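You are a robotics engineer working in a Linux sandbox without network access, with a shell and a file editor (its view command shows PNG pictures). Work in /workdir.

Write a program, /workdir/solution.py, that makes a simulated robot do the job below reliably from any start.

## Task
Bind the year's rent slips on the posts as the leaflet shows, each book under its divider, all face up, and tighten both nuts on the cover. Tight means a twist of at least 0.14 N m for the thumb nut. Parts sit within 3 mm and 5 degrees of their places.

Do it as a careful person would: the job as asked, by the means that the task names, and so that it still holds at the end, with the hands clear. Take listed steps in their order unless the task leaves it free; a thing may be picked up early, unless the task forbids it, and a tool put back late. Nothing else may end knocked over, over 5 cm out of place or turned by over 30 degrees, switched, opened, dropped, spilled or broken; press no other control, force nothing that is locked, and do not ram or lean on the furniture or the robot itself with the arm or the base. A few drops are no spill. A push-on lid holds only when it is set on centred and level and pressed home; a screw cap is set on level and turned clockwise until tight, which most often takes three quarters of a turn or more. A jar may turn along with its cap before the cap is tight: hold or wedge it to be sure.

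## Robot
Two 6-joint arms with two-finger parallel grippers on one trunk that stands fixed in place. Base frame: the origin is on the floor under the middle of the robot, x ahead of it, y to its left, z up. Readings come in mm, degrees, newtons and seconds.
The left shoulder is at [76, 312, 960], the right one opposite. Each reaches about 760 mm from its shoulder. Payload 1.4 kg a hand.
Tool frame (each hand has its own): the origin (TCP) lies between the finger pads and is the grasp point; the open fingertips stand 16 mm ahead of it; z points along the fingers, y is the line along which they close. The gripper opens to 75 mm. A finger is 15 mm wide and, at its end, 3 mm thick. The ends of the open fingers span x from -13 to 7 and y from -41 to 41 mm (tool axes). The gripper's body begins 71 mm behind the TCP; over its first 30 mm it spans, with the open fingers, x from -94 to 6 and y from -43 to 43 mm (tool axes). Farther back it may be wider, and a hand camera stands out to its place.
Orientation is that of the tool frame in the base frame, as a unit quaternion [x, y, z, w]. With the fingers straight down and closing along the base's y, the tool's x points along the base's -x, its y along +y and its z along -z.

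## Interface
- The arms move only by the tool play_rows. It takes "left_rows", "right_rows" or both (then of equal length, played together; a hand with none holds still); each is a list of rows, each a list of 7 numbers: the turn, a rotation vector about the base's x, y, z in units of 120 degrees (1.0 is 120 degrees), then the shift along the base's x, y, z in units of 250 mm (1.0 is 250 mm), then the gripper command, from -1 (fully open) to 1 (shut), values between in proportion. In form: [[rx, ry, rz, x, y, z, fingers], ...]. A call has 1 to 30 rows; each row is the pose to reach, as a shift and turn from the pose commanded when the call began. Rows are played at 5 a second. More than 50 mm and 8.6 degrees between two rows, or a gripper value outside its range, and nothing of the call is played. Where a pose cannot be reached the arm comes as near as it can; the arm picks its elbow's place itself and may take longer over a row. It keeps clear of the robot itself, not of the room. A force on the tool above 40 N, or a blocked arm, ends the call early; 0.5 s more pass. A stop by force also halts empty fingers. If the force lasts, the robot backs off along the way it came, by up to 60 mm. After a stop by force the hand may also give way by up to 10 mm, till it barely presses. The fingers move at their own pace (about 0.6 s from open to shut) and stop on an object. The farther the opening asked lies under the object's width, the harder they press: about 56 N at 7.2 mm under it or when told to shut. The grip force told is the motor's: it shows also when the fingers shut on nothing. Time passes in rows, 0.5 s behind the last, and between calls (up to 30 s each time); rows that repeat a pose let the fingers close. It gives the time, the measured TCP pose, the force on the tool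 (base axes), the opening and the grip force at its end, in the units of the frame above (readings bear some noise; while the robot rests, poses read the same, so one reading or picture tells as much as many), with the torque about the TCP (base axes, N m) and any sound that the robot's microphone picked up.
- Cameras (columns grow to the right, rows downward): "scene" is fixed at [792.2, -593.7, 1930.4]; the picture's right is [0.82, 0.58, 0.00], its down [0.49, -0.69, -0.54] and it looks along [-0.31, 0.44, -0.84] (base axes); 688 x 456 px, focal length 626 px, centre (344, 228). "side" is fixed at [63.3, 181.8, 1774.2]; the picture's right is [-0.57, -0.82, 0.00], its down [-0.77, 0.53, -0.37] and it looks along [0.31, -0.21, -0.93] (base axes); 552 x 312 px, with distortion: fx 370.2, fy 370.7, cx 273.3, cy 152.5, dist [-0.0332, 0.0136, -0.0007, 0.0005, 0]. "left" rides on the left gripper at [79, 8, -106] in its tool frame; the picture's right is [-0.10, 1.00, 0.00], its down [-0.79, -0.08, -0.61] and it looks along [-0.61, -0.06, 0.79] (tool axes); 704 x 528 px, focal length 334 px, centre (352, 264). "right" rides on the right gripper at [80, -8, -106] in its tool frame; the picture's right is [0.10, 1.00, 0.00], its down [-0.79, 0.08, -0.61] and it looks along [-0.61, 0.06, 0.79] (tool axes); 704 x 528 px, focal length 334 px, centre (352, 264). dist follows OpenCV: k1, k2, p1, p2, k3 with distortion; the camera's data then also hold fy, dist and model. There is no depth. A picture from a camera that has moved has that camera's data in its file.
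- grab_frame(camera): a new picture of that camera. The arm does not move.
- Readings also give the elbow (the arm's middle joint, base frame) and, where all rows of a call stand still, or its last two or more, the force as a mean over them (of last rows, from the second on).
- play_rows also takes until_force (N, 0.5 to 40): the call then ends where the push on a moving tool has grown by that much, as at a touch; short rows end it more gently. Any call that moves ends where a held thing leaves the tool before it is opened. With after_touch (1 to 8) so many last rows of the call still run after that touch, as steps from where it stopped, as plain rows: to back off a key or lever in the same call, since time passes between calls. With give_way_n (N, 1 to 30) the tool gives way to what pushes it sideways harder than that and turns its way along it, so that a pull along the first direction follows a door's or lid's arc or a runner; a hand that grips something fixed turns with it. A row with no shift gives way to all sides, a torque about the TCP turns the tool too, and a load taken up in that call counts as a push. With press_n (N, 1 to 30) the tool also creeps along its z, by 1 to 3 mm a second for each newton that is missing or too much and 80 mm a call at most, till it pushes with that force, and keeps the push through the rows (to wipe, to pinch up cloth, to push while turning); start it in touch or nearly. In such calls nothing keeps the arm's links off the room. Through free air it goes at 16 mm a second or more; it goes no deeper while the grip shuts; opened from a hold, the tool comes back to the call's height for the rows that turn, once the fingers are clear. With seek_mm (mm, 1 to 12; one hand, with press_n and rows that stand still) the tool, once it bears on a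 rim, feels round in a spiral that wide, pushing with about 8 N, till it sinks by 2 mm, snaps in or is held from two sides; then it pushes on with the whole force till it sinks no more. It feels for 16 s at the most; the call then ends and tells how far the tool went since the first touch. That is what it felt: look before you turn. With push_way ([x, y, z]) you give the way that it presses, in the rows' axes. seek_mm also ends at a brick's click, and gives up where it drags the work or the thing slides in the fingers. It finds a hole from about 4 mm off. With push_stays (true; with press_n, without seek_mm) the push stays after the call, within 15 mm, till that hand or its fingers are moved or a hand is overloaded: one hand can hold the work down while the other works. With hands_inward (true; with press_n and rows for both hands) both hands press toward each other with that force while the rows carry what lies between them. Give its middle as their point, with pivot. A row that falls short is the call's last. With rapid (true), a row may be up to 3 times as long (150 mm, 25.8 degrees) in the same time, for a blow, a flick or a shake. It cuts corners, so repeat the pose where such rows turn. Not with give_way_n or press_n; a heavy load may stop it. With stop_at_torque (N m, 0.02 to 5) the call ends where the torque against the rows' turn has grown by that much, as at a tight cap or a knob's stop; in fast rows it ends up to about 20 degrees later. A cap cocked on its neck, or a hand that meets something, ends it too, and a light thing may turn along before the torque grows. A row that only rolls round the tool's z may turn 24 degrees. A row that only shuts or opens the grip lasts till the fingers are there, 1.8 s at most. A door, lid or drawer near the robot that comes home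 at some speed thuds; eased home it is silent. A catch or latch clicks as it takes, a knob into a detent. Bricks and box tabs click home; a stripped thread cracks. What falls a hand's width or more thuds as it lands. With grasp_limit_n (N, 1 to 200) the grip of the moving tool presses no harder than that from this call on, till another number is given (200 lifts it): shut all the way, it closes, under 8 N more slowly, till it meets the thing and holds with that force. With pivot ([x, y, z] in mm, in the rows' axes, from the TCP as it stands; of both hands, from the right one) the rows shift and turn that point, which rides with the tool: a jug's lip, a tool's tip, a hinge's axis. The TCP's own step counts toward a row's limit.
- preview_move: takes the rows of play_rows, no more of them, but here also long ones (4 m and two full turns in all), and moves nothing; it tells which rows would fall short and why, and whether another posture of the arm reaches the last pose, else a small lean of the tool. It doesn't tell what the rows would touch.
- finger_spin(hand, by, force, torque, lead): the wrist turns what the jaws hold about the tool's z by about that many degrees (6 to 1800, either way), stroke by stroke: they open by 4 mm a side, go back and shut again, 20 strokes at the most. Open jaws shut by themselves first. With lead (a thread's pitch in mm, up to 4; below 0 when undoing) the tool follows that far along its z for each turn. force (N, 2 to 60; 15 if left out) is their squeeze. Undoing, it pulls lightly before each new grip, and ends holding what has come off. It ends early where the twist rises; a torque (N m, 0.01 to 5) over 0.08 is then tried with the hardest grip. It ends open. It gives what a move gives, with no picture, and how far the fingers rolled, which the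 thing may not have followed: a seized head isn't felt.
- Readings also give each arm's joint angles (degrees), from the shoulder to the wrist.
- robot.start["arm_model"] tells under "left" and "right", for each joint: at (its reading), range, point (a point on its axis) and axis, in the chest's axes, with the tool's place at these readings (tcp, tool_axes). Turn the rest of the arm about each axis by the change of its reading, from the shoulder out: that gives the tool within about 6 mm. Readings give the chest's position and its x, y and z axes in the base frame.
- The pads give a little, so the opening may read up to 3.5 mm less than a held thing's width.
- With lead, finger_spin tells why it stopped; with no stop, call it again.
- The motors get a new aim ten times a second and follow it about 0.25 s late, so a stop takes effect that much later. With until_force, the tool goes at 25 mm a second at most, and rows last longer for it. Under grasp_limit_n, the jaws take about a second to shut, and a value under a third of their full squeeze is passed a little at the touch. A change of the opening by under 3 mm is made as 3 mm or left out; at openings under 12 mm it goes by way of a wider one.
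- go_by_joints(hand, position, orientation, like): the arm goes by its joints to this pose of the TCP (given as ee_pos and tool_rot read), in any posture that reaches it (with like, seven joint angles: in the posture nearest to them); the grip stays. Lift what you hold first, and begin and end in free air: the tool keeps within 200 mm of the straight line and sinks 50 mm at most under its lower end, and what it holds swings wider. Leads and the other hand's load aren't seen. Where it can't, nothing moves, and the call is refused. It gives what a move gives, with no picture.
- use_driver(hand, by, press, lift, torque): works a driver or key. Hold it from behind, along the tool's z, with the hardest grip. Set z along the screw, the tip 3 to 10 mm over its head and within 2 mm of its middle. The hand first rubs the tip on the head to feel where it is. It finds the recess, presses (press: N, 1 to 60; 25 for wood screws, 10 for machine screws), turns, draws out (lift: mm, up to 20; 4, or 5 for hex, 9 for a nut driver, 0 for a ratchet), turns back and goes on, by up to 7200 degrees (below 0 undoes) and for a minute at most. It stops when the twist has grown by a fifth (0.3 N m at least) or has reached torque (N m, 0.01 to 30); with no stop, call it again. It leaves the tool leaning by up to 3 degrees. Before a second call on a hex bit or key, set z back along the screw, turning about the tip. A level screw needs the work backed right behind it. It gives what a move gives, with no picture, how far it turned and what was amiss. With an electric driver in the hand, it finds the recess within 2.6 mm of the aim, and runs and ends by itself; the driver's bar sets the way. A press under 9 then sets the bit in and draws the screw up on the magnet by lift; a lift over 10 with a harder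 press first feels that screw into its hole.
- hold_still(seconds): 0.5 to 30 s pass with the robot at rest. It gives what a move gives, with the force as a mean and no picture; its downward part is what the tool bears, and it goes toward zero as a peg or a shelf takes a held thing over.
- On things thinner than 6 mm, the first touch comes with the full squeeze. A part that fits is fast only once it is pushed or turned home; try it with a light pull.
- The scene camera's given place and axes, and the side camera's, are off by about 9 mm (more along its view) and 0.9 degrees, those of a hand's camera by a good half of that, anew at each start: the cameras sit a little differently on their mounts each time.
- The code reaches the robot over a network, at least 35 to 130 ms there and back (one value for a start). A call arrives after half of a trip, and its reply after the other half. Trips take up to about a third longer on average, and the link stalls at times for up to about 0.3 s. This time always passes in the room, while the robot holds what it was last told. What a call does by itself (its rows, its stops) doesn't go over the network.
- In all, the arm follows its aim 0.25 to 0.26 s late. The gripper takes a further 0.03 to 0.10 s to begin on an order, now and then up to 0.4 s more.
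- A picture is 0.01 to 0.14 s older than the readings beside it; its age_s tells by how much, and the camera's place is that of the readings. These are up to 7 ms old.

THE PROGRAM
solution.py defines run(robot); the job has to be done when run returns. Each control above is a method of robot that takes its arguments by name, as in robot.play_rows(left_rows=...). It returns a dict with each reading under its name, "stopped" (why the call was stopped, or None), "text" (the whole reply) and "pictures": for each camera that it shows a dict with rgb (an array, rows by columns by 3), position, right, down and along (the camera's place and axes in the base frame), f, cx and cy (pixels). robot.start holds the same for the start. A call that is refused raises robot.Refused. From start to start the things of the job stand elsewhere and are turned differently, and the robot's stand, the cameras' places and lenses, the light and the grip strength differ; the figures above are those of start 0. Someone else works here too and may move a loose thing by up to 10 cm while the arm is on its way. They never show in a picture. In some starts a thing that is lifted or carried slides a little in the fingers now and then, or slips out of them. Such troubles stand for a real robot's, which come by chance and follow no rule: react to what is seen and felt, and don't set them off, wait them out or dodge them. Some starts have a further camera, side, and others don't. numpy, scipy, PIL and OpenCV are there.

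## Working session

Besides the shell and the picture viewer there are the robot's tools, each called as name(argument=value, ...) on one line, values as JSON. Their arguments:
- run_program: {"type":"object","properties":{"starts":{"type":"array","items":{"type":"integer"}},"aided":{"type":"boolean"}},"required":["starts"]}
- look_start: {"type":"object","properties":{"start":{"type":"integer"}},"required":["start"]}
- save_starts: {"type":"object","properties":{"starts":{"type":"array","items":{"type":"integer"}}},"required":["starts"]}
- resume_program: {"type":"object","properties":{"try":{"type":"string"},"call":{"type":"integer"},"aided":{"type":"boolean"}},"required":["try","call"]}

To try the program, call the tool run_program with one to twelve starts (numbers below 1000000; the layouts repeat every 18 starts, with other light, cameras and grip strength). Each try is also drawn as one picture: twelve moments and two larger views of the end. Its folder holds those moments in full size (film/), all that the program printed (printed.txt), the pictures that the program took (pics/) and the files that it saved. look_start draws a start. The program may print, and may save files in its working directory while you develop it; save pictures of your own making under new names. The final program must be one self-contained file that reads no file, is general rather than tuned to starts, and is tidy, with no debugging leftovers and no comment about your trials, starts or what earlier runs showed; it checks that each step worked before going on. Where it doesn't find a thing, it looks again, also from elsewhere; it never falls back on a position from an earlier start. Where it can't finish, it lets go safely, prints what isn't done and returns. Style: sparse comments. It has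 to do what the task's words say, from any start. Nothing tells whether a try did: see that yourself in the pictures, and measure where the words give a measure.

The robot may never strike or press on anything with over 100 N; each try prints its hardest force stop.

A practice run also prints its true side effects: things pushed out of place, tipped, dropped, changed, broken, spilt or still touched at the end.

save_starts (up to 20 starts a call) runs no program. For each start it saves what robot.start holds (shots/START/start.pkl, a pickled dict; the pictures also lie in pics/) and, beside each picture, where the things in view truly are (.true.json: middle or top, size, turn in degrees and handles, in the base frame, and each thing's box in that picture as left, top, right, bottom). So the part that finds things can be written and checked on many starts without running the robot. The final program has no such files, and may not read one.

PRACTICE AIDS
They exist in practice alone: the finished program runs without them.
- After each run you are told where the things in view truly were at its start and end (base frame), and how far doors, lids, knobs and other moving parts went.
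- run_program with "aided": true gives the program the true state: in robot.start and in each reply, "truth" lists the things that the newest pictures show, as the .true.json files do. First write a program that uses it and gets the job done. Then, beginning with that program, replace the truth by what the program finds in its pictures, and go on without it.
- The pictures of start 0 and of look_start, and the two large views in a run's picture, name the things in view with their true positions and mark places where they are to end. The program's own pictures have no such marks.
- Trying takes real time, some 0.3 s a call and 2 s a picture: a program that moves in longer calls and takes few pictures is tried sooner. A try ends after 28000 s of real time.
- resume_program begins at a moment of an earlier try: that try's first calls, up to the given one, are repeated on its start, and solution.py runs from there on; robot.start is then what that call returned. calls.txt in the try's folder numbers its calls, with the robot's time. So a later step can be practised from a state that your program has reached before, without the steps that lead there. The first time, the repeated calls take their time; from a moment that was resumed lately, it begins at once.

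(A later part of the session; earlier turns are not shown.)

```bash
cd /workdir && cat dev/plates.py
```

```text
from carry import *

DEPTH = {'book': 13., 'divider': 9.5, 'cover': 11.}


def plate_grasps(plate, rough):
    """Grasps across a plate's width, in its frame, easiest first; rough ones trade a firm seat for reach."""
    grasps = []
    for lean in (0, 3, 6, 9) if rough else (0, 3):
        for skew in range(-25, 26, 5) if rough else (0,):
            for pitch in range(-40, 21, 5):
                for along in (0, -14, 14):
                    effort = 5 * lean + 1.5 * abs(skew) + .4 * abs(pitch + 5) + 2.5 * max(-20 - pitch, 0) + .3 * abs(along)
                    grasps += [(effort, lean, flip + skew, pitch, along) for flip in (90, -90)]
    for effort, lean, yaw, pitch, along in sorted(grasps):
        yield effort, lean, tips_at([0, along, -DEPTH[plate.kind]], rot([0, -lean, 0]) @ facing(yaw, pitch))


def choose_grasp(desk, plate, start, goal, rough=False):
    """The cost, hand and grasp that take a plate most easily from start to goal."""
    best = np.inf, None, None
    for effort, lean, grasp in plate_grasps(plate, rough):
        if effort > best[0]:
            break
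        holds = [squared(plate, grasp)] + [grasp] * (not rough)
        for hand in desk.hands:
            cost = effort + 3 * (hand is not desk.working) + 1.5 * strain(hand, start @ grasp, (start @ grasp).shifted(25 * UP))
            if cost < best[0]:
                ends = [(goal @ g).shifted(h * UP) for g in holds for h in ((0, 25) if rough else (-50, 25))]
                cost += (1.5 if rough else 7) * strain(hand, *ends)
            if cost < best[0]:
                lift = lift_to_clear(desk, plate, start @ grasp, DEPTH[plate.kind] - 1.9 - .45 * lean)
                cost += np.inf if lift is None else .5 * lift + 3 * max(lift + 7 - DEPTH[plate.kind], 0)
                if cost < best[0]:
                    best = cost, hand, grasp.shifted(lift * UP)
    return best


def plate_spots(desk, plate):
    """Places to lay a plate for a while: free rests and, for a book, the bare board beside the binder."""
    beds = [r.pose for r in desk.free_rests]
    if plate.kind == 'book' and len(beds) < 3:
        beds += [desk.binder.pose @ Pose([-8, y, -BASE_THICK], rz(turn)) for y in (-120, 120) for turn in (90, -90)]
    return [bed.shifted(plate.thick * UP) for bed in beds if not desk.blocked(bed(grid(-34, 34, -66, 66)) + UP, plate)]


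def entry_pose(desk, thing):
    return desk.binder.pose @ Pose([0, 0, POST_HEIGHT + thing.thick])


def plan_plate(desk, plate):
    """The hand and grasp for a plate, and where to lay it first if the posts cannot be reached with that grasp."""
    entry = entry_pose(desk, plate)
    best = *choose_grasp(desk, plate, plate.pose, entry), None
    if best[0] > 50:
        onward = sorted(((choose_grasp(desk, plate, s, entry)[0], s) for s in plate_spots(desk, plate)), key=lambda o: o[0])
        for later, spot in onward:
            if later + 40 < best[0]:
                cost, hand, grasp = choose_grasp(desk, plate, plate.pose, spot, True)
                best = min(best, (40 + later + .3 * cost, hand, grasp, spot), key=lambda b: b[0])
    if best[1] is None:
        plate.pose = None
        raise Mishap(f'no grasp on the {plate.name} was found')
    log(plate.name, best[0], best[1].name, pr(best[2]), best[3] and best[3].p)
    return best[1:]


def seat_pose(desk, plate):
    return desk.binder.pose @ Pose([0, 0, sum(p.thick for p in desk.stack) + plate.thick])


def thread_plate(desk, hand, plate):
    """Threads the held plate on the posts, lowers it and lets it drop the last bit."""
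    way = Descent(desk, hand, entry_pose(desk, plate), HOLES)
    way.enter(1.5)
    seat = seat_pose(desk, plate)
    tips = hand.held.inv(np.concatenate([TIPS + [0, side * HALF[0], 0] for side in (-1, 1)]))[:, 2].min()
    stop = seat.p[2] - way.entry.p[2] + max(-tips - plate.thick, 0) + 1.5
    for _ in range(10):
        goal, lag = way.z - way.miss[:, 2].mean() + stop, 0
        while way.z > goal and lag < 4.5:
            lag = way.to(max(way.z - 12, goal), 2.5)
        if way.look()[:, 2].max() < stop + 4:
            break
        way.rub(8)
    hand.release()
    plate.pose = seat
    hand.rise(CLEAR + 10)


def threaded(desk, plate):
    holes = desk.binder.pose.inv(plate.pose(HOLES)) - HOLES
    return np.abs(holes[:, :2]).max() < 4 and holes[:, 2].max() < POST_HEIGHT + plate.thick


def press_home(desk, plate):
    """Rubs a plate that has caught on the posts with the shut fingers."""
    options = []
    for hand in desk.hands:
        for x in (16, 4, -6):
            for yaw in (90, -90):
                for pitch in range(-35, 11, 5):
                    pose = tips_at(plate.pose([x, 0, 0]), desk.binder.pose.R @ facing(yaw, pitch))
                    if not desk.blocked(pose(gripper_points(8)) - 3 * UP, plate, *desk.stack):
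                        cost = abs(x - 16) + .4 * abs(pitch + 5) + 10 * (hand is not desk.working)
                        options.append((cost + 3 * strain(hand, pose, pose.shifted(15 * UP)), hand, pose))
    cost, hand, pose = min(options, key=lambda o: o[0], default=[np.inf] * 3)
    if cost == np.inf:
        plate.pose = None
        raise Mishap(f'the {plate.name} cannot be pressed down')
    log('press', cost, hand.name, pr(pose))
    desk.use(hand)
    hand.opening = 2.
    hand.travel(pose.shifted(15 * UP), CLEAR)
    desk.observe(hand)
    hand.glide(pose.shifted(-4 * UP), step=4)
    hand.rub(pose, 70 * plate.pressed, 8)
    plate.pressed += 1
    hand.opening = OPEN
    hand.rise(CLEAR + 10)


def seated(desk, plate):
    """Checks that the plate lies flat on top of the stack, and adds it to the stack if so."""
    seat = seat_pose(desk, plate)
    plate.pose, plate.give, plate.ways = seat, 1., plate.askew
    desk.stack.append(plate)
    fit = desk.observe(desk.working, [plate])
    off = seat.inv @ plate.pose
    high = off(HOLES)[:, 2]
    log('placed', plate.name, fit and fit.support(plate), pr(off), high)
    if not fit or fit.support(plate)[1] < .6:
        plate.pose = None
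    elif threaded(desk, plate) and max(high.max(), 1.4 * np.ptp(high)) < 2 + .5 * plate.pressed:
        plate.pose, plate.ways = Pose([*plate.pose.p[:2], seat.p[2]], rz(plate.pose.yaw)), FLAT
        return True
    desk.stack.pop()
    return False


def stack_plate(desk, plate):
    """One attempt to get a plate on the stack, or a step nearer to it."""
    if plate.pose is None:
        desk.locate(plate)
    if threaded(desk, plate):
        press_home(desk, plate)
        return seated(desk, plate)
    hand, grasp, spot = plan_plate(desk, plate)
    if not pick(desk, hand, plate, grasp):
        return False
    if spot is not None:
        put_down(desk, hand, spot)
        return False
    thread_plate(desk, hand, plate)
    return seated(desk, plate)
```

```bash
cd /workdir && cat dev/vis.py
```

```text
from geo import *

WOOD = np.array([205., 165., 112.])
FLAT = np.array([1., 1., 0, 0, 0, .4])

# hue, saturation and value ranges once the picture is balanced on the board's wood
SHADES = {
    'yellow': (39, 62, .52, 1.01, .40, 9),
    'green': (90, 160, .35, 1.01, .10, 9),
    'blue': (203, 238, .33, 1.01, .12, 9),
    'red': (-18, 14, .42, 1.01, .18, 9),
    'dark': (-61, 301, 0, .42, 0, .50),
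    'wood': (22, 40, .28, .64, .30, 9),
    'paper': (-61, 301, 0, .30, .66, 9),
    'brass': (24, 62, .62, 1.01, .10, 9),
    'finger': (-61, 301, 0, .55, 0, .40),
    'rib': (10, 42, .3, 1.01, .05, 9),
    'bore': (-61, 301, 0, 1.01, 0, 9),
}
# shades that are told by being darker than their surroundings: by what share, within how many pixels
DARKER = {'rib': (.82, 45), 'bore': (.7, 21)}


class View:
    """A picture, balanced on the wood, with its lens and the pose that the robot gives for it."""

    def __init__(self, pic, gain=None):
        self.given = Pose(pic['position'], Rot.from_matrix(np.c_[pic['right'], pic['down'], pic['along']]).as_matrix())
        self.f = np.array([pic['f'], pic.get('fy', pic['f'])], float)
        self.c = np.array([pic['cx'], pic['cy']], float) - .5
        self.dist = pic.get('dist')
        raw = np.asarray(pic['rgb'], np.float32)
        self.h, self.w = raw.shape[:2]
        few = np.ascontiguousarray(raw[::3, ::3])
        H, S, V = cv2.split(cv2.cvtColor(few / 255, cv2.COLOR_RGB2HSV))
        wood = (H > 25) & (H < 41) & (S > .3) & (S < .57) & (V > .35)
        if gain is None or wood.mean() > .08:
            gain = WOOD / np.median(few[wood], 0) if wood.sum() > 50 else np.ones(3)
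        self.gain = gain
        self.img = raw * gain.astype(np.float32)
        H, self.S, self.V = cv2.split(cv2.cvtColor(cv2.GaussianBlur(self.img, (0, 0), .6) / 255, cv2.COLOR_RGB2HSV))
        self.H = (H + 60) % 360 - 60
        self.hidden = np.zeros((self.h, self.w), np.float32)
        self.masks = {}

    def mask(self, shade):
        if shade not in self.masks:
            h0, h1, s0, s1, v0, v1 = SHADES[shade]
            m = (self.H > h0) & (self.H < h1) & (self.S >= s0) & (self.S < s1) & (self.V >= v0) & (self.V < v1)
            if shade in DARKER:
                share, size = DARKER[shade]
                m &= self.V < share * cv2.morphologyEx(self.V, cv2.MORPH_CLOSE, np.ones((size, size)))
            if shade == 'brass':
                glint = (self.H > 44) & (self.S > .25) & (self.V > .8)
                dull = (self.H > 40) & (self.S > .33) & (self.V < .42)
                m |= (glint | dull) & (self.H < 70)
            self.masks[shade] = m.astype(np.float32)
        return self.masks[shade]

    def pixel(self, P):
        """Pixels of points given in the camera's frame."""
        x = P[..., :2] / np.maximum(P[..., 2:], 1.)
        if self.dist is not None:
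            k1, k2, _, _, k3 = self.dist
            r2 = np.minimum((x * x).sum(-1, keepdims=True), 2.)
            x = x * (1 + r2 * (k1 + r2 * (k2 + r2 * k3)))
        return x * self.f + self.c

    def ray(self, uv):
        x = (np.asarray(uv, float) - self.c) / self.f
        return np.concatenate([x, np.ones_like(x[..., :1])], -1)

    def at(self, img, uv, outside=0.):
        uv = np.asarray(uv, np.float32)
        if not uv.size:
            return np.zeros(uv.shape[:-1] + img.shape[2:])
        flat = uv.reshape(len(uv), -1, 2)
        got = cv2.remap(img, flat, None, cv2.INTER_LINEAR, borderValue=(outside,) * 3)
        return got.reshape(uv.shape[:-1] + img.shape[2:])

    def free(self, uv):
        return self.at(self.hidden, uv, 1.) < .01

    def hide(self, P, margin):
        """Marks the hull of points in the camera's frame as hidden."""
        hull = cv2.convexHull(np.clip(self.pixel(P), -3000, 3000).round().astype(np.int32))
        cv2.fillConvexPoly(self.hidden, hull, 1.)
        if margin:
            cv2.polylines(self.hidden, [hull], True, 1., 2 * margin)


class Edges:
    """Points on the border of a face of one shade, with the border's direction and outward normal."""

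    def __init__(self, shade, P, T, N, drop=0.):
        self.shade, self.P, self.T, self.N = shade, P, T, N
        self.drop = np.broadcast_to(drop, len(P))

    @classmethod
    def line(cls, shade, a, b, drop=0., z=0., step=3., trim=1.5):
        a, b = np.r_[a, z], np.r_[b, z]
        t, length = unit(b - a), norm(b - a)
        s = np.linspace(trim, length - trim, max(2, int(length / step)))
        return cls(shade, a + s[:, None] * t, np.tile(t, (len(s), 1)), np.tile(np.cross(t, UP), (len(s), 1)), drop)

    @classmethod
    def box(cls, shade, x0, x1, y0, y1, drop=0., z=0., step=3.):
        c = [(x0, y0), (x1, y0), (x1, y1), (x0, y1)]
        return [cls.line(shade, c[i], c[(i + 1) % 4], drop, z, step) for i in range(4)]

    @classmethod
    def ring(cls, shade, radius, n, z=0.):
        a = np.arange(n) * 2 * np.pi / n
        N = np.c_[np.cos(a), np.sin(a), 0 * a]
        return cls(shade, radius * N + z * UP, np.cross(UP, N), N)


class Body:
    """A thing's look: its edges, points inside its faces, and boxes that hide what lies behind it."""

    def __init__(self, edges, boxes=(), looks=()):
        self.shades = np.concatenate([[e.shade] * len(e.P) for e in edges])
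        self.P, self.T, self.N, self.drop = (np.concatenate([getattr(e, k) for e in edges])
                                             for k in ('P', 'T', 'N', 'drop'))
        self.boxes, self.looks = np.array(boxes, float).reshape(-1, 2, 3), looks

    def outline(self, eye):
        """The edges as seen from eye: a side of the face's own shade moves its edge to the bottom."""
        sight = unit(eye - self.P)
        P = self.P - np.outer(self.drop * ((sight * self.N).sum(1) > 0), UP)
        steep = np.abs(sight[:, 2]) > .25
        return Edges(self.shades[steep], P[steep], self.T[steep], self.N[steep])

    def covers(self, eye, P, margin=1.2, before=.995):
        d = P - eye
        d = np.where(np.abs(d) < 1e-9, 1e-9, d)
        hit = np.zeros(len(P), bool)
        for low, high in self.boxes:
            a, b = (low - [margin, margin, 0] - eye) / d, (high + [margin, margin, 0] - eye) / d
            near, far = np.minimum(a, b).max(1), np.maximum(a, b).min(1)
            hit |= (near < far) & (far > 0) & (near < before)
        return hit


class Thing:
    """A body at a pose that is known to about give millimetres; ways scales that along and about x, y, z."""

    def __init__(self, name, body, pose=None, give=8., ways=FLAT):
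        self.name, self.body, self.pose, self.give, self.ways = name, body, pose, give, ways


class Sight:
    """The edge points of some bodies that a camera at a given pose should see."""

    def __init__(self, view, cam, bodies, poses, blockers=()):
        seen = [body.outline(pose.inv(cam.p)) for body, pose in zip(bodies, poses)]
        P = np.concatenate([pose(e.P) for e, pose in zip(seen, poses)])
        owner = np.concatenate([np.full(len(e.P), i) for i, e in enumerate(seen)])
        Q = cam.inv(P)
        ok = (Q[:, 2] > 20) & view.free(view.pixel(Q))
        for i, (body, pose) in enumerate([*zip(bodies, poses), *((t.body, t.pose) for t in blockers)]):
            if len(body.boxes):
                ok[ok] = ~body.covers(pose.inv(cam.p), pose.inv(P[ok])) | (owner[ok] == i)
        self.T = np.concatenate([e.T @ pose.R.T for e, pose in zip(seen, poses)])[ok]
        self.N = np.concatenate([e.N @ pose.R.T for e, pose in zip(seen, poses)])[ok]
        self.shades = np.concatenate([e.shade for e in seen])[ok]
        self.view, self.P, self.owner = view, P[ok], owner[ok]

    def search(self, cam, reach):
        """Looks across each edge for the end of its shade; gives the spots, the normals and which were found."""
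        view, to_cam = self.view, cam.inv
        uv = view.pixel(to_cam(self.P))
        t = unit(view.pixel(to_cam(self.P + .2 * self.T)) - uv + 1e-9)
        n = np.c_[t[:, 1], -t[:, 0]]
        n *= np.where((n * (view.pixel(to_cam(self.P + .2 * self.N)) - uv)).sum(1) < 0, -1, 1)[:, None]
        s = np.arange(-reach - 4, reach + 4.1, .5)
        line = uv[:, None] + s[None, :, None] * n[:, None]
        member = np.zeros(line.shape[:2], np.float32)
        for shade in set(self.shades):
            k = self.shades == shade
            member[k] = view.at(view.mask(shade), line[k])
        run = np.cumsum(member, 1)
        i = np.arange(8, len(s) - 8)
        step = (2 * run[:, i] - run[:, i - 6] - run[:, i + 6]) / 6 - member[:, i] / 6
        if reach <= 3:
            step = np.maximum(step, .6 * (run[:, i - 2] - run[:, i - 6]) / 4 * (np.abs(s[i]) < .1))
        step = step * (view.at(view.hidden, line[:, i], 1.) < .01)
        best = (step - .25 * np.abs(s[i]) / reach).argmax(1)
        rows = np.arange(len(uv))
        found = step[rows, best] > .5
        colour = sum(view.at(view.img, line + k * t[:, None]) for k in (-1, 0, 1)) / 3
        slope = np.zeros(line.shape[:2])
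        slope[:, 1:-1] = np.linalg.norm(colour[:, 2:] - colour[:, :-2], axis=2)
        near = i[best][:, None] + np.arange(-3, 4)
        peak = near[rows, (slope[rows[:, None], near] * np.array([.6, .8, .95, 1, .95, .8, .6])).argmax(1)]
        near = peak[:, None] + np.arange(-2, 3)
        w = slope[rows[:, None], near]
        w = np.maximum(w - .5 * w.max(1, keepdims=True), 0) + 1e-6
        spot = uv + n * ((w * s[near]).sum(1) / w.sum(1))[:, None]
        return spot, n, found & (slope[rows, peak] > 6)


class Fit:
    """Fits a camera and things to the edges in a picture.

    spread, and each row of give, tell how far the camera and that thing may be off along and about x, y, z.
    """

    def __init__(self, view, cam, things, give=0., spread=0., blockers=(), reaches=(14, 7, 3, 2)):
        lever = Pose([0, 0, 150.])
        first = [t.pose for t in things] + [cam @ lever]
        sigma = np.zeros((len(first), 6))
        sigma[:-1], sigma[-1] = give, spread
        x = np.zeros_like(sigma)
        poses, self.cam, doubt = first, cam, sigma
        self.good, self.owner, self.points = np.zeros(0, bool), np.zeros(0, int), np.zeros((0, 3))
        for reach in reaches:
            sight = Sight(view, self.cam, [t.body for t in things], poses[:-1], blockers)
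            if len(sight.P) < 8:
                break
            spot, n, found = sight.search(self.cam, reach)
            own, rows = sight.owner, np.arange(len(spot))
            origin, turn = np.array([p.p for p in poses]), np.array([p.R for p in poses])
            local = np.einsum('nji,nj->ni', turn[own], sight.P - origin[own])
            for scale in [*np.geomspace(reach + 1, max(reach / 2.5, 1.), 4), None]:
                origin, turn = np.array([p.p for p in poses]), np.array([p.R for p in poses])
                P = origin[own] + np.einsum('nij,nj->ni', turn[own], local)
                Q = self.cam.inv(P)
                miss = ((view.pixel(Q) - spot) * n).sum(1)
                if scale is None:
                    break
                nf = n * view.f / Q[:, 2:]
                pull = np.c_[nf, -(nf * Q[:, :2]).sum(1) / Q[:, 2]] @ self.cam.R.T
                J = np.zeros((len(P), *sigma.shape))
                J[rows, own] = np.c_[pull, np.radians(np.cross(P - origin[own], pull))]
                J[:, -1] = -np.c_[pull, np.radians(np.cross(P - origin[-1], pull))]
                J = (J * sigma).reshape(len(P), -1)
                w = found * np.maximum(1 - (miss / scale) ** 2, 0) ** 2 / (.5 * scale) ** 2
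                cover = np.linalg.inv(J.T @ (J * w[:, None]) + np.eye(x.size))
                x -= (cover @ (J.T @ (w * miss) + x.ravel())).reshape(x.shape)
                poses = [p.stepped(d) for p, d in zip(first, x * sigma)]
                self.cam = poses[-1] @ lever.inv
            doubt = np.sqrt(np.diag(cover)).reshape(x.shape) * sigma
            self.good, self.owner, self.points = found & (np.abs(miss) < 1.), own, P
        self.things, self.poses, self.doubts = things, dict(zip(things, poses)), dict(zip(things, doubt))
        self.doubt = doubt[-1]
        self.count = int(self.good.sum())
        self.share = self.count / max(len(self.good), 1)

    def support(self, thing):
        """How many of a thing's edge points were found, and what share of those in sight that is."""
        hits = self.good[self.owner == self.things.index(thing)]
        return int(hits.sum()), hits.sum() / max(len(hits), 1)


def sweep(view, cam, things, span):
    """Pans and tilts the camera by up to span degrees to where the things' faces best match their shades."""
    grid = np.arange(-span, span + .1, .75)
    turns = np.array([(a, b, 0) for a in grid for b in grid])
    Rs = Rot.from_rotvec(turns, degrees=True).as_matrix()
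    score = np.zeros(len(turns))
    for thing in things:
        for shade, P, weight in thing.body.looks:
            Q = cam.inv(thing.pose(P))
            Q = Q[Q[:, 2] > 20]
            if len(Q):
                uv = view.pixel(Q @ Rs)
                score += weight * ((view.at(view.mask(shade), uv) - .5) * view.free(uv)).sum(1) / len(P)
    return Pose(cam.p, cam.R @ Rs[(score - .0003 * (turns ** 2).sum(1)).argmax()])
```

```bash
cd /workdir && cat dev/desk.py dev/hand.py
```

```text
from hand import *

CLEAR = BOARD_Z + BASE_THICK + POST_HEIGHT + 42
BOARD = Pose([-8, 0, -BASE_THICK])
UNSURE = (9, 9, 9, .9, .9, .9)


class Unfinished(Exception):
    """The job cannot go on."""


class Desk:
    """What is known of the board and the things on it, kept up to date from the pictures."""

    def __init__(self, robot):
        self.robot = robot
        self.hands = [Hand(robot, name) for name in ('left', 'right')]
        self.cameras = [name for name in ('scene', 'side') if name in robot.start['pictures']]
        self.working = None
        self.forget()

    def forget(self):
        self.plates = [Plate(kind, c) for c in COLOURS for kind in ('book', 'divider')] + [Plate('cover', 'dark')]
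        self.nuts = [Nut(), Nut()]
        self.binder = Thing('binder', binder_body())
        self.board = Thing('board', board_body(), ways=np.array([1., 0, 0, 0, 0, .2]))
        self.rests, self.stack = [], []
        for hand in self.hands:
            hand.arm = Arm(hand.chain)

    @property
    def missing(self):
        return [t for t in (self.binder, *self.plates, *self.nuts) if t.pose is None]

    @property
    def things(self):
        loads = [hand.load for hand in self.hands]
        return [t for t in (self.binder, self.board, *self.plates, *self.nuts, *self.rests)
                if t.pose is not None and t not in loads]

    @property
    def free_rests(self):
        lying = [t.pose.p for t in self.things if t in self.plates and t not in self.stack]
        return [r for r in self.rests if all((np.abs(r.pose.inv(p)[:2]) > 2 * HALF - 4).any() for p in lying)]

    @property
    def marks(self):
        unseen = set(self.stack[:-1] + self.rests) - set(self.free_rests)
        return [t for t in self.things if t not in unseen]

    def blocked(self, P, *without):
        """Whether any of these points lies in or under something."""
        if P[:, 2].min() < TABLE_Z + .3:
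            return True
        eye = P.mean(0) + 1e4 * UP
        for thing in self.things:
            if thing not in without and (thing is self.board or norm(thing.pose.p[:2] - eye[:2]) < 220):
                if thing.body.covers(thing.pose.inv(eye), thing.pose.inv(P), 2., 1.).any():
                    return True
        return False

    def use(self, hand):
        """Moves the other hand out of the way."""
        if self.working not in (None, hand):
            self.park(self.working)
        self.working = hand

    def park(self, hand):
        hand.travel(Pose(hand.arm.shift + [260, np.sign(hand.chain.base[1]) * 460, 950], DOWN), CLEAR + 20)
        if self.working is hand:
            self.working = None

    def picture(self, camera):
        return View(self.robot.grab_frame(camera=camera)['pictures'][camera])

    def spot(self, view, cam, thing, yaws=range(-180, 180, 10)):
        """How well, and where, a thing shows best in a view if it lies flat."""
        hidden = view.hidden.copy()
        if thing in self.nuts:
            for other in self.things:
                if other in self.plates + self.nuts and other is not thing:
                    view.hide(cam.inv(other.pose(other.corners)), 2)
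        tops = [BOARD_Z + (BASE_THICK if thing is self.binder else thing.thick + RAISE * (thing in self.plates))]
        tops += [plate.pose.p[2] + thing.thick for plate in self.stack[-1:]]
        found = []
        for top in tops:
            plan = Plan(view, cam, top - 4 * (thing in self.nuts))
            score, pose = plan.best(thing.body, [0] if thing in self.nuts else yaws, self.board.pose)
            if not found or (np.abs(self.binder.pose.inv(pose.p)[:2]) < HALF).all():
                found.append((score + .1 * len(found), Pose([*pose.p[:2], top], pose.R)))
        view.hidden = hidden
        return max(found, key=lambda f: f[0])

    def overview(self, view, cam):
        """Adds the things that are still missing and show well in a view."""
        found = []
        for thing in self.missing:
            score, pose = self.spot(view, cam, thing, range(-8, 9, 4))
            log(thing.name, score, pose.p)
            if score > (.45 if thing in self.nuts else .7):
                thing.pose = pose
                found += [thing] * (thing not in self.nuts)
            if self.binder.pose is None:
                return
            self.board.pose = self.binder.pose @ BOARD
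        marks, reach = self.marks, int(10 * view.f[0] / (cam.p[2] - BOARD_Z))
        fit = Fit(view, cam, marks, [t.ways * t.give for t in marks], UNSURE, reaches=(max(reach, 5), 4, 3, 2))
        for thing in found:
            log('overview', thing.name, fit.support(thing))
            thing.pose = fit.poses[thing] if fit.support(thing)[1] > (.5 if thing is self.binder else .2) else None
            if self.binder.pose is None:
                return self.forget()
            if thing is self.binder:
                thing.give, self.board.pose = 0., thing.pose @ BOARD
            elif thing.pose is not None:
                self.rests.append(Thing('rest', rest_body(), thing.pose.shifted(-thing.thick * UP), 4.))
                self.rests[-1].pose.R = self.binder.pose.R

    def weigh_load(self, hand, view):
        """Finds how the load sits in the hand, and hides it in the view."""
        load = Thing('load', hand.load.body, hand.pose @ hand.held)
        give = (3, 3, 3, 5, 5, 3) if hand.load in self.plates else (1.5, 1.5, .5, .7, .7, 0)
        fits = []
        for reaches in ((3, 2, 2), (7, 3, 2), (24, 12, 6, 3, 2)):
            if not fits or fits[-1].share < .85:
                fits.append(Fit(view, hand.camera, [load], give, reaches=reaches))
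        fit = max(fits, key=lambda f: f.count)
        trace('inhand', fit)
        if fit.share > .5:
            hand.held = hand.pose.inv @ fit.poses[load]
        view.hide((hand.mount.inv @ hand.held)(hand.load.corners), 4)

    def find_camera(self, hand, gives):
        """Fits a hand's camera to its picture, near where the arm is thought to be and then farther from there."""
        view, marks, known = hand.view, self.marks, len(hand.arm.looks)
        expected = hand.arm.forward(hand.q).stepped(hand.error / 2) @ hand.mount
        best = None
        for span in (0, 2, 5) if known else (12, 6):
            cam = sweep(view, expected, marks, span) if span else expected
            spread = (25, 25, 10, 5, 5, 4) if not known else (6, 6, 5, 1.2, 1.2, 1.2) if span or known < 3 else (3, 3, 3, .5, .5, .5)
            fit = Fit(view, cam, marks, gives, spread, self.stack[:-1], (24, 14, 7, 3, 2) if span else (14, 7, 3, 2))
            far, turn = expected.gap(fit.cam)
            if (known < 3 or far < 20 and turn < 3) and (best is None or fit.count > best.count):
                best = fit
            trace('fit', best or fit)
            if best and best.share > .7:
                break
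        return best if best and best.count > 40 and best.share > .5 else None

    def observe(self, hand, loose=()):
        """Looks with a hand's camera: finds how its load sits, where the hand truly is, and where loose things lie."""
        hand.view = hand.look()
        if hand.load is not None:
            self.weigh_load(hand, hand.view)
        marks = self.marks
        fit = self.find_camera(hand, [t.ways * (max(t.give, 6.) if t in loose else t.give) for t in marks])
        if fit is None:
            return None
        hand.correct(fit.cam, fit.count > 300 and fit.share > .75)
        for thing in marks:
            count, share = fit.support(thing)
            free = thing.ways > 0
            give = (fit.doubts[thing][free] / thing.ways[free]).max() + .0012 * norm(thing.pose.p - fit.cam.p)
            if count > 15 and share > .5 and (thing in loose or give < .8 * thing.give):
                thing.pose, thing.give = fit.poses[thing], give
        return fit

    def visit(self, point, height=150.):
        """Brings a hand's camera over a point; gives the hand, which has not looked yet."""
        options = []
        for hand in self.hands:
            for pitch in (10, -5, -20):
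                for turn in (-80, -40, 0, 40, 80):
                    wanted = Pose([*point[:2], BOARD_Z + height], facing(hand.heading(point) + turn, pitch))
                    pose = hand.within_reach(wanted, 6)
                    if hand.slack(pose) > 3:
                        effort = norm(pose.p - wanted.p) + .6 * abs(pitch - 10) + 15 * (hand is not self.working)
                        options.append((effort + .1 * pose.gap(hand.pose)[1], hand, pose))
        if not options:
            return None
        _, hand, pose = min(options, key=lambda o: o[0])
        self.use(hand)
        hand.opening = OPEN
        hand.travel(pose, CLEAR + 20)
        return hand

    def first_sights(self):
        """Views of the table while nothing on it is known."""
        for camera in self.cameras:
            for view in (View(self.robot.start['pictures'][camera]), self.picture(camera)):
                yield view, view.given
        for y in (0, -150, 150):
            if hand := self.visit(np.array([450., y]), 220):
                yield hand.look(), hand.camera

    def confirm(self, hand, yaw):
        """Finds a hand's true place over the binder; tells whether the binder shows where it is thought to be."""
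        self.use(hand)
        hand.travel(hand.within_reach(self.binder.pose @ Pose([0, 0, 150], facing(yaw)), 12), CLEAR + 20)
        self.observe(hand)
        fit = self.observe(hand)
        log('confirm', fit and fit.support(self.binder))
        if not fit or fit.support(self.binder)[1] < .5:
            return False
        for other in self.hands:
            other.arm.shift = other.arm.shift if other.arm.looks else hand.arm.shift
        self.overview(hand.view, hand.camera)
        return True

    def survey(self):
        """Finds the binder and the parts, and each hand's true place."""
        for hand in self.hands:
            self.park(hand)
        for view, cam in self.first_sights():
            self.forget()
            self.overview(view, cam)
            if self.binder.pose is not None and sum(map(self.confirm, self.hands[::-1], (90, -90))):
                break
        else:
            raise Unfinished('the binder was not found')
        sights = self.sights()
        while self.missing and (sight := next(sights, None)):
            self.overview(*sight)

    def inspect(self, hand, thing, guess):
        """Works out from a hand's last picture how a thing near the pose guess lies, at whatever slant."""
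        view, cam, best = hand.view, hand.camera, (0, None)
        for turn in thing.attitudes:
            trial = Thing(thing.name, thing.body, guess @ Pose().turned(turn, thing.middle))
            fit = Fit(view, cam, [trial], 15 * thing.askew, reaches=(24, 14, 7, 3, 2, 2))
            score = fit.count * fit.share * thing.likeness(view, cam, fit.poses[trial])
            if fit.share > .55 and score > best[0]:
                best = score, fit.poses[trial]
        log('inspect', thing.name, best[0], best[1] and pr(self.binder.pose.inv @ best[1]), best[1] and best[1].tilt)
        if best[0] > 28:
            thing.pose, thing.give, thing.ways = best[1], 3., thing.askew
        return best[0] > 28

    def sights(self):
        """Views of the table from one place after another."""
        if self.working is not None:
            self.observe(self.working)
            yield self.working.view, self.working.camera
        for camera in self.cameras:
            if self.working is not None:
                self.park(self.working)
            view, marks = self.picture(camera), self.marks
            yield view, Fit(view, sweep(view, view.given, marks, 3), marks, 0, UNSURE, reaches=(7, 3, 2)).cam
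        for x, y in ((0, 0), (-100, -200), (100, -200), (100, 200), (-100, 200), (-180, 0), (0, -380), (0, 380)):
            hand = self.visit(self.board.pose([x, y, 0]), 230)
            if hand:
                self.observe(hand)
                yield hand.view, hand.camera

    def guesses(self, thing, last):
        if last is not None:
            yield last
        for view, cam in self.sights():
            score, guess = self.spot(view, cam, thing)
            log('locate', thing.name, score, guess.p)
            if score > .35:
                yield guess

    def locate(self, thing):
        """Finds from close by how a thing lies, where it was last seen or wherever else it shows."""
        last, thing.pose = thing.pose, None
        for guess in self.guesses(thing, last):
            for _ in range(2):
                point = guess.p
                hand = self.visit(point, 110)
                if hand is None:
                    break
                self.observe(hand)
                score, guess = self.spot(hand.view, hand.camera, thing)
                if score < .3:
                    break
                if norm(guess.p - point) < 50 and self.inspect(hand, thing, guess):
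                    return
        raise Unfinished(f'the {thing.name} was not found')
from kin import *
from parts import *

DOWN = np.diag([-1., 1., -1.])
OPEN = 75.
FRICTION = np.array([.3, .9, .5, .35, .42, .33])
TIPS = np.array([(-7.5, 0, 15.3), (7, 0, 16.3)])
FINGER = np.array([(-46.7, .36, -41.9), (-19.4, .15, -1.6), (-5.05, 0, 14.5), (5.64, .74, 16), (6.43, 2.66, 16),
                   (6.95, 7.72, -14), (7, 10.94, -21), (7.3, 23.6, -52)])
FINGER_HULLS = ([(7, 0, 16), (7, 3, 16), (-5, 0, 14.5), (7.5, 0, -16), (7.5, 8, -16), (-30, 0, -16)],
                [(7.5, 0, -16), (7.5, 8, -16), (-30, 0, -16), (7.5, 24, -54), (7.5, 24, -70), (6, 0, -70), (-70, 0, -70)])
PALM = [(6, -42, -64), (6, 42, -64), (-10, -50, -100), (-10, 50, -100)]


class Mishap(Exception):
    """A step went wrong and may be tried again."""


def facing(yaw, pitch=0.):
    return rz(yaw) @ DOWN @ rot([0, pitch, 0])


@functools.cache
def gripper_points(gap):
    """Points on the underside of the fingers, the palm and the camera."""
    heights, rears, thicks = np.transpose([(-45, -58, 21), (-30, -45, 15), (-16, -35, 8.5), (-2, -24, 5.5),
                                           (7, -16, 4), (15.3, -7.5, 3), (16.3, 7, 3)])
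    fingers = [(x, side * (gap / 2 + y), z) for z in (*np.linspace(-45, 15.3, 18), 16.3) for side in (-1, 1)
               for x in np.linspace(np.interp(z, heights, rears), 7, 4) for y in (0, np.interp(z, heights, thicks))]
    camera = [(x, y, z) for x, z in ((62, -104), (74, -92), (89, -97), (98, -112)) for y in range(-24, 25, 8)]
    return np.concatenate([fingers, grid(-94, 6, -43, 43, 14) - 71 * UP, grid(-97, -85, -43, 43) - 55 * UP, camera])


def fingers_body(gap):
    P, T, N = [], [], []
    for side in (-1, 1):
        line = (FINGER + [0, gap / 2, 0]) * [1, side, 1]
        for i, n in ((0, 10), (1, 8), (3, 2), (4, 12), (6, 10)):
            P += [line[i] + s * (line[i + 1] - line[i]) for s in (np.arange(n) + .5) / n]
            T += [unit(line[i + 1] - line[i])] * n
            N += [[.7, 0, .7] if i == 3 else [0, side * np.sign(i - 3), 0]] * n
    return Body([Edges('finger', np.array(P), np.array(T), np.array(N, float))])


class Hand:
    """An arm with its gripper and camera. Poses are true ones: the readings, corrected by the latest look."""

    def __init__(self, robot, name):
        self.robot, self.name, self.chain = robot, name, Chain(robot.start, name)
        self.arm = Arm(self.chain)
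        self.note(robot.start)
        self.aim, self.opening, self.error = self.read, OPEN, np.zeros(6)
        self.mount = self.nominal = self.read.inv @ View(robot.start['pictures'][name]).given
        self.calibrated, self.load, self.held, self.gain, self.failed = False, None, None, None, []

    def note(self, reply):
        self.read = Pose(reply[self.name + '_ee_pos'], Rot.from_quat(reply[self.name + '_tool_rot']).as_matrix())
        self.gap, self.reply = reply[self.name + '_finger_gap'], reply

    @property
    def q(self):
        return self.chain.inverse(self.read)[0]

    @property
    def pose(self):
        return self.arm.forward(self.q).stepped(self.error)

    @property
    def camera(self):
        return self.pose @ self.mount

    def joints(self, pose):
        return self.arm.inverse(pose.stepped(-self.error))[0]

    def slack(self, pose):
        return self.arm.slack(pose)

    def heading(self, point):
        return bearing(point[:2] - self.chain.base[:2])

    def within_reach(self, pose, margin=3.):
        """The pose, drawn toward the arm's foot or away from the crossbar as far as needed."""
        inward = unit(np.r_[self.chain.base[:2] - pose.p[:2], 0])
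        tries = (pose.shifted(d * way) for d in range(0, 200, 4) for way in (inward, np.array([1., 0, 0])))
        return next((p for p in tries if self.slack(p) >= margin), pose)

    def play(self, aims, **options):
        """Plays commanded poses; tells whether all of them were played."""
        command = float(np.clip(1 - 2 * self.opening / OPEN, -1, 1))
        for i in range(0, len(aims), 30):
            rows = [[*map(float, rotvec(a.R @ self.aim.R.T) / 120), *map(float, (a.p - self.aim.p) / 250), command]
                    for a in aims[i:i + 30]]
            self.note(self.robot.play_rows(**{self.name + '_rows': rows}, **options))
            short = self.reply['stopped'] or 'out of reach' in self.reply['text']
            self.aim = self.read if short else aims[i:i + 30][-1]
            if self.load is not None and self.gap < self.load.width - 12:
                raise Mishap(f'the {self.load.name} slipped out of the fingers')
            if short:
                return False
        return True

    def run(self, qs, **options):
        """Plays commanded joint angles, with rows put in between where a step is too long."""
        aims, last, pace = [], self.aim, 3 if options.get('rapid') else 1
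        for q in qs:
            q = np.clip(q, self.chain.limits[:, 0] + .3, self.chain.limits[:, 1] - .3)
            pose = self.chain.forward(q)
            far, turn = last.gap(pose)
            n = int(max(far / 46, turn / 8) / pace) + 1
            aims += [last.toward(pose, (i + 1) / n) for i in range(n)]
            last = pose
        return self.play(aims, **options)

    def follow(self, qs, **options):
        """Moves through joint angles, leading each joint by its friction."""
        last, aims = self.q, []
        lead = np.clip(self.chain.inverse(self.aim)[0] - last, -FRICTION, FRICTION)
        for q in qs:
            lead = np.clip(lead + 5 * (q - last), -FRICTION, FRICTION)
            aims.append(q + lead)
            last = q
        return self.run(aims, **options)

    def glide(self, *goals, step=20., **options):
        """Moves in straight lines, easing into the last goal."""
        poses, last = [], self.pose
        for goal in goals:
            far, turn = last.gap(goal)
            n = int(max(far / step, turn / 6)) + 1
            poses += [last.toward(goal, (i + 1) / n) for i in range(n)]
            last = goal
        poses[-1:] = [(poses[-2] if len(poses) > 1 else self.pose).toward(last, s) for s in (.6, .9, 1.)]
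        return self.follow([self.joints(p) for p in poses], **options)

    def travel(self, goal, floor):
        """Goes by joints, with the fingers above the height floor on the way."""
        qs, self.error = [self.q], np.zeros(6)
        for pose in (self.pose, goal):
            if pose.p[2] < floor - 5:
                qs.append(self.joints(self.within_reach(Pose([*pose.p[:2], floor], pose.R))))
        qs.append(self.joints(goal))
        path = []
        for a, b in zip(qs, qs[1:]):
            dense = np.linspace(a, b, 9)
            poses = [self.chain.forward(q) for q in dense]
            far, turn = 8 * np.max([p.gap(o) for p, o in zip(poses, poses[1:])], 0)
            path += list(np.linspace(a, b, int(max(far / 36, turn / 7)) + 2)[1:])
        before = path[-2] if len(path) > 1 else qs[0]
        if self.follow(path[:-1] + [before + s * (path[-1] - before) for s in (.6, .9, 1.)]):
            self.check_aim()

    def check_aim(self):
        """In free air the arm rests within its friction of the aim; if not, the aim is set anew."""
        if (np.abs(self.chain.inverse(self.aim)[0] - self.q) > 1.5 * FRICTION + .6).any():
            log('AIM', self.chain.inverse(self.aim)[0] - self.q)
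            self.aim = self.read
            self.note(self.robot.go_by_joints(hand=self.name, position=self.read.p.tolist(),
                                              orientation=Rot.from_matrix(self.read.R).as_quat().tolist(),
                                              like=self.reply[self.name + '_joint angles']))

    def rise(self, height):
        self.glide(self.within_reach(self.pose.shifted(max(height - self.pose.p[2], 0) * UP)), step=15)

    def rub(self, about, first, strokes):
        """Slides to and fro over a pose while bearing down a little; tells whether the hand sank on the way."""
        height = self.pose.p[2]
        about = Pose([*about.p[:2], height - 4], about.R)
        for i in range(strokes):
            self.glide(about.shifted(rz(first + 140 * i) @ [3., 0, 0]), step=2)
            log('rub', self.pose.p - about.p, self.reply[self.name + '_wrist_force'])
            if self.pose.p[2] < height - 1.8:
                return True
        return False

    def grip(self, opening, **options):
        self.opening = opening
        self.play([self.aim] * 2, **options)
        return self.gap

    def release(self):
        load, self.load = self.load, None
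        self.grip(load.opening)

    def look(self):
        """A picture from the hand's camera, with the gripper marked as hidden."""
        view = View(self.robot.grab_frame(camera=self.name)['pictures'][self.name], self.gain)
        self.gain, self.read = view.gain, view.given @ self.nominal.inv
        if not self.calibrated and self.gap > 60:
            self.calibrate(view)
        margin, to_cam = 4 if self.calibrated else 30, self.mount.inv
        for side in (-1, 1):
            for hull in FINGER_HULLS:
                view.hide(to_cam((np.array(hull) + [0, self.gap / 2, 0]) * [1, side, 1]), margin)
        view.hide(to_cam(PALM), margin)
        return view

    def calibrate(self, view):
        """Finds how the camera really sits on the hand from the outline of the fingers."""
        body, dark = fingers_body(self.gap), view.mask('finger')
        g = np.arange(-13.5, 13.6, 1.5)
        shifts = np.array([(x, y, z) for x in g for y in g for z in g[::2]])
        score = -.02 * (shifts ** 2).sum(1)
        for P, weight in ((body.P - 1.5 * body.N, 1), (body.P + 2.5 * body.N, -1)):
            score += weight * view.at(dark, view.pixel(self.nominal.inv(P) - shifts[:, None])).sum(1)
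        cam = Pose(self.nominal(shifts[score.argmax()]), self.nominal.R)
        fit = Fit(view, cam, [Thing('fingers', body, Pose())], spread=(4, 4, 4, .3, .3, .3), reaches=(8, 5, 3, 2))
        if fit.share > .6:
            self.mount, self.calibrated = fit.cam, True

    def correct(self, cam, sure):
        tool = cam @ self.mount.inv
        if sure:
            self.arm.learn(self.q, tool)
        self.error = self.arm.forward(self.q).step_to(tool)
```

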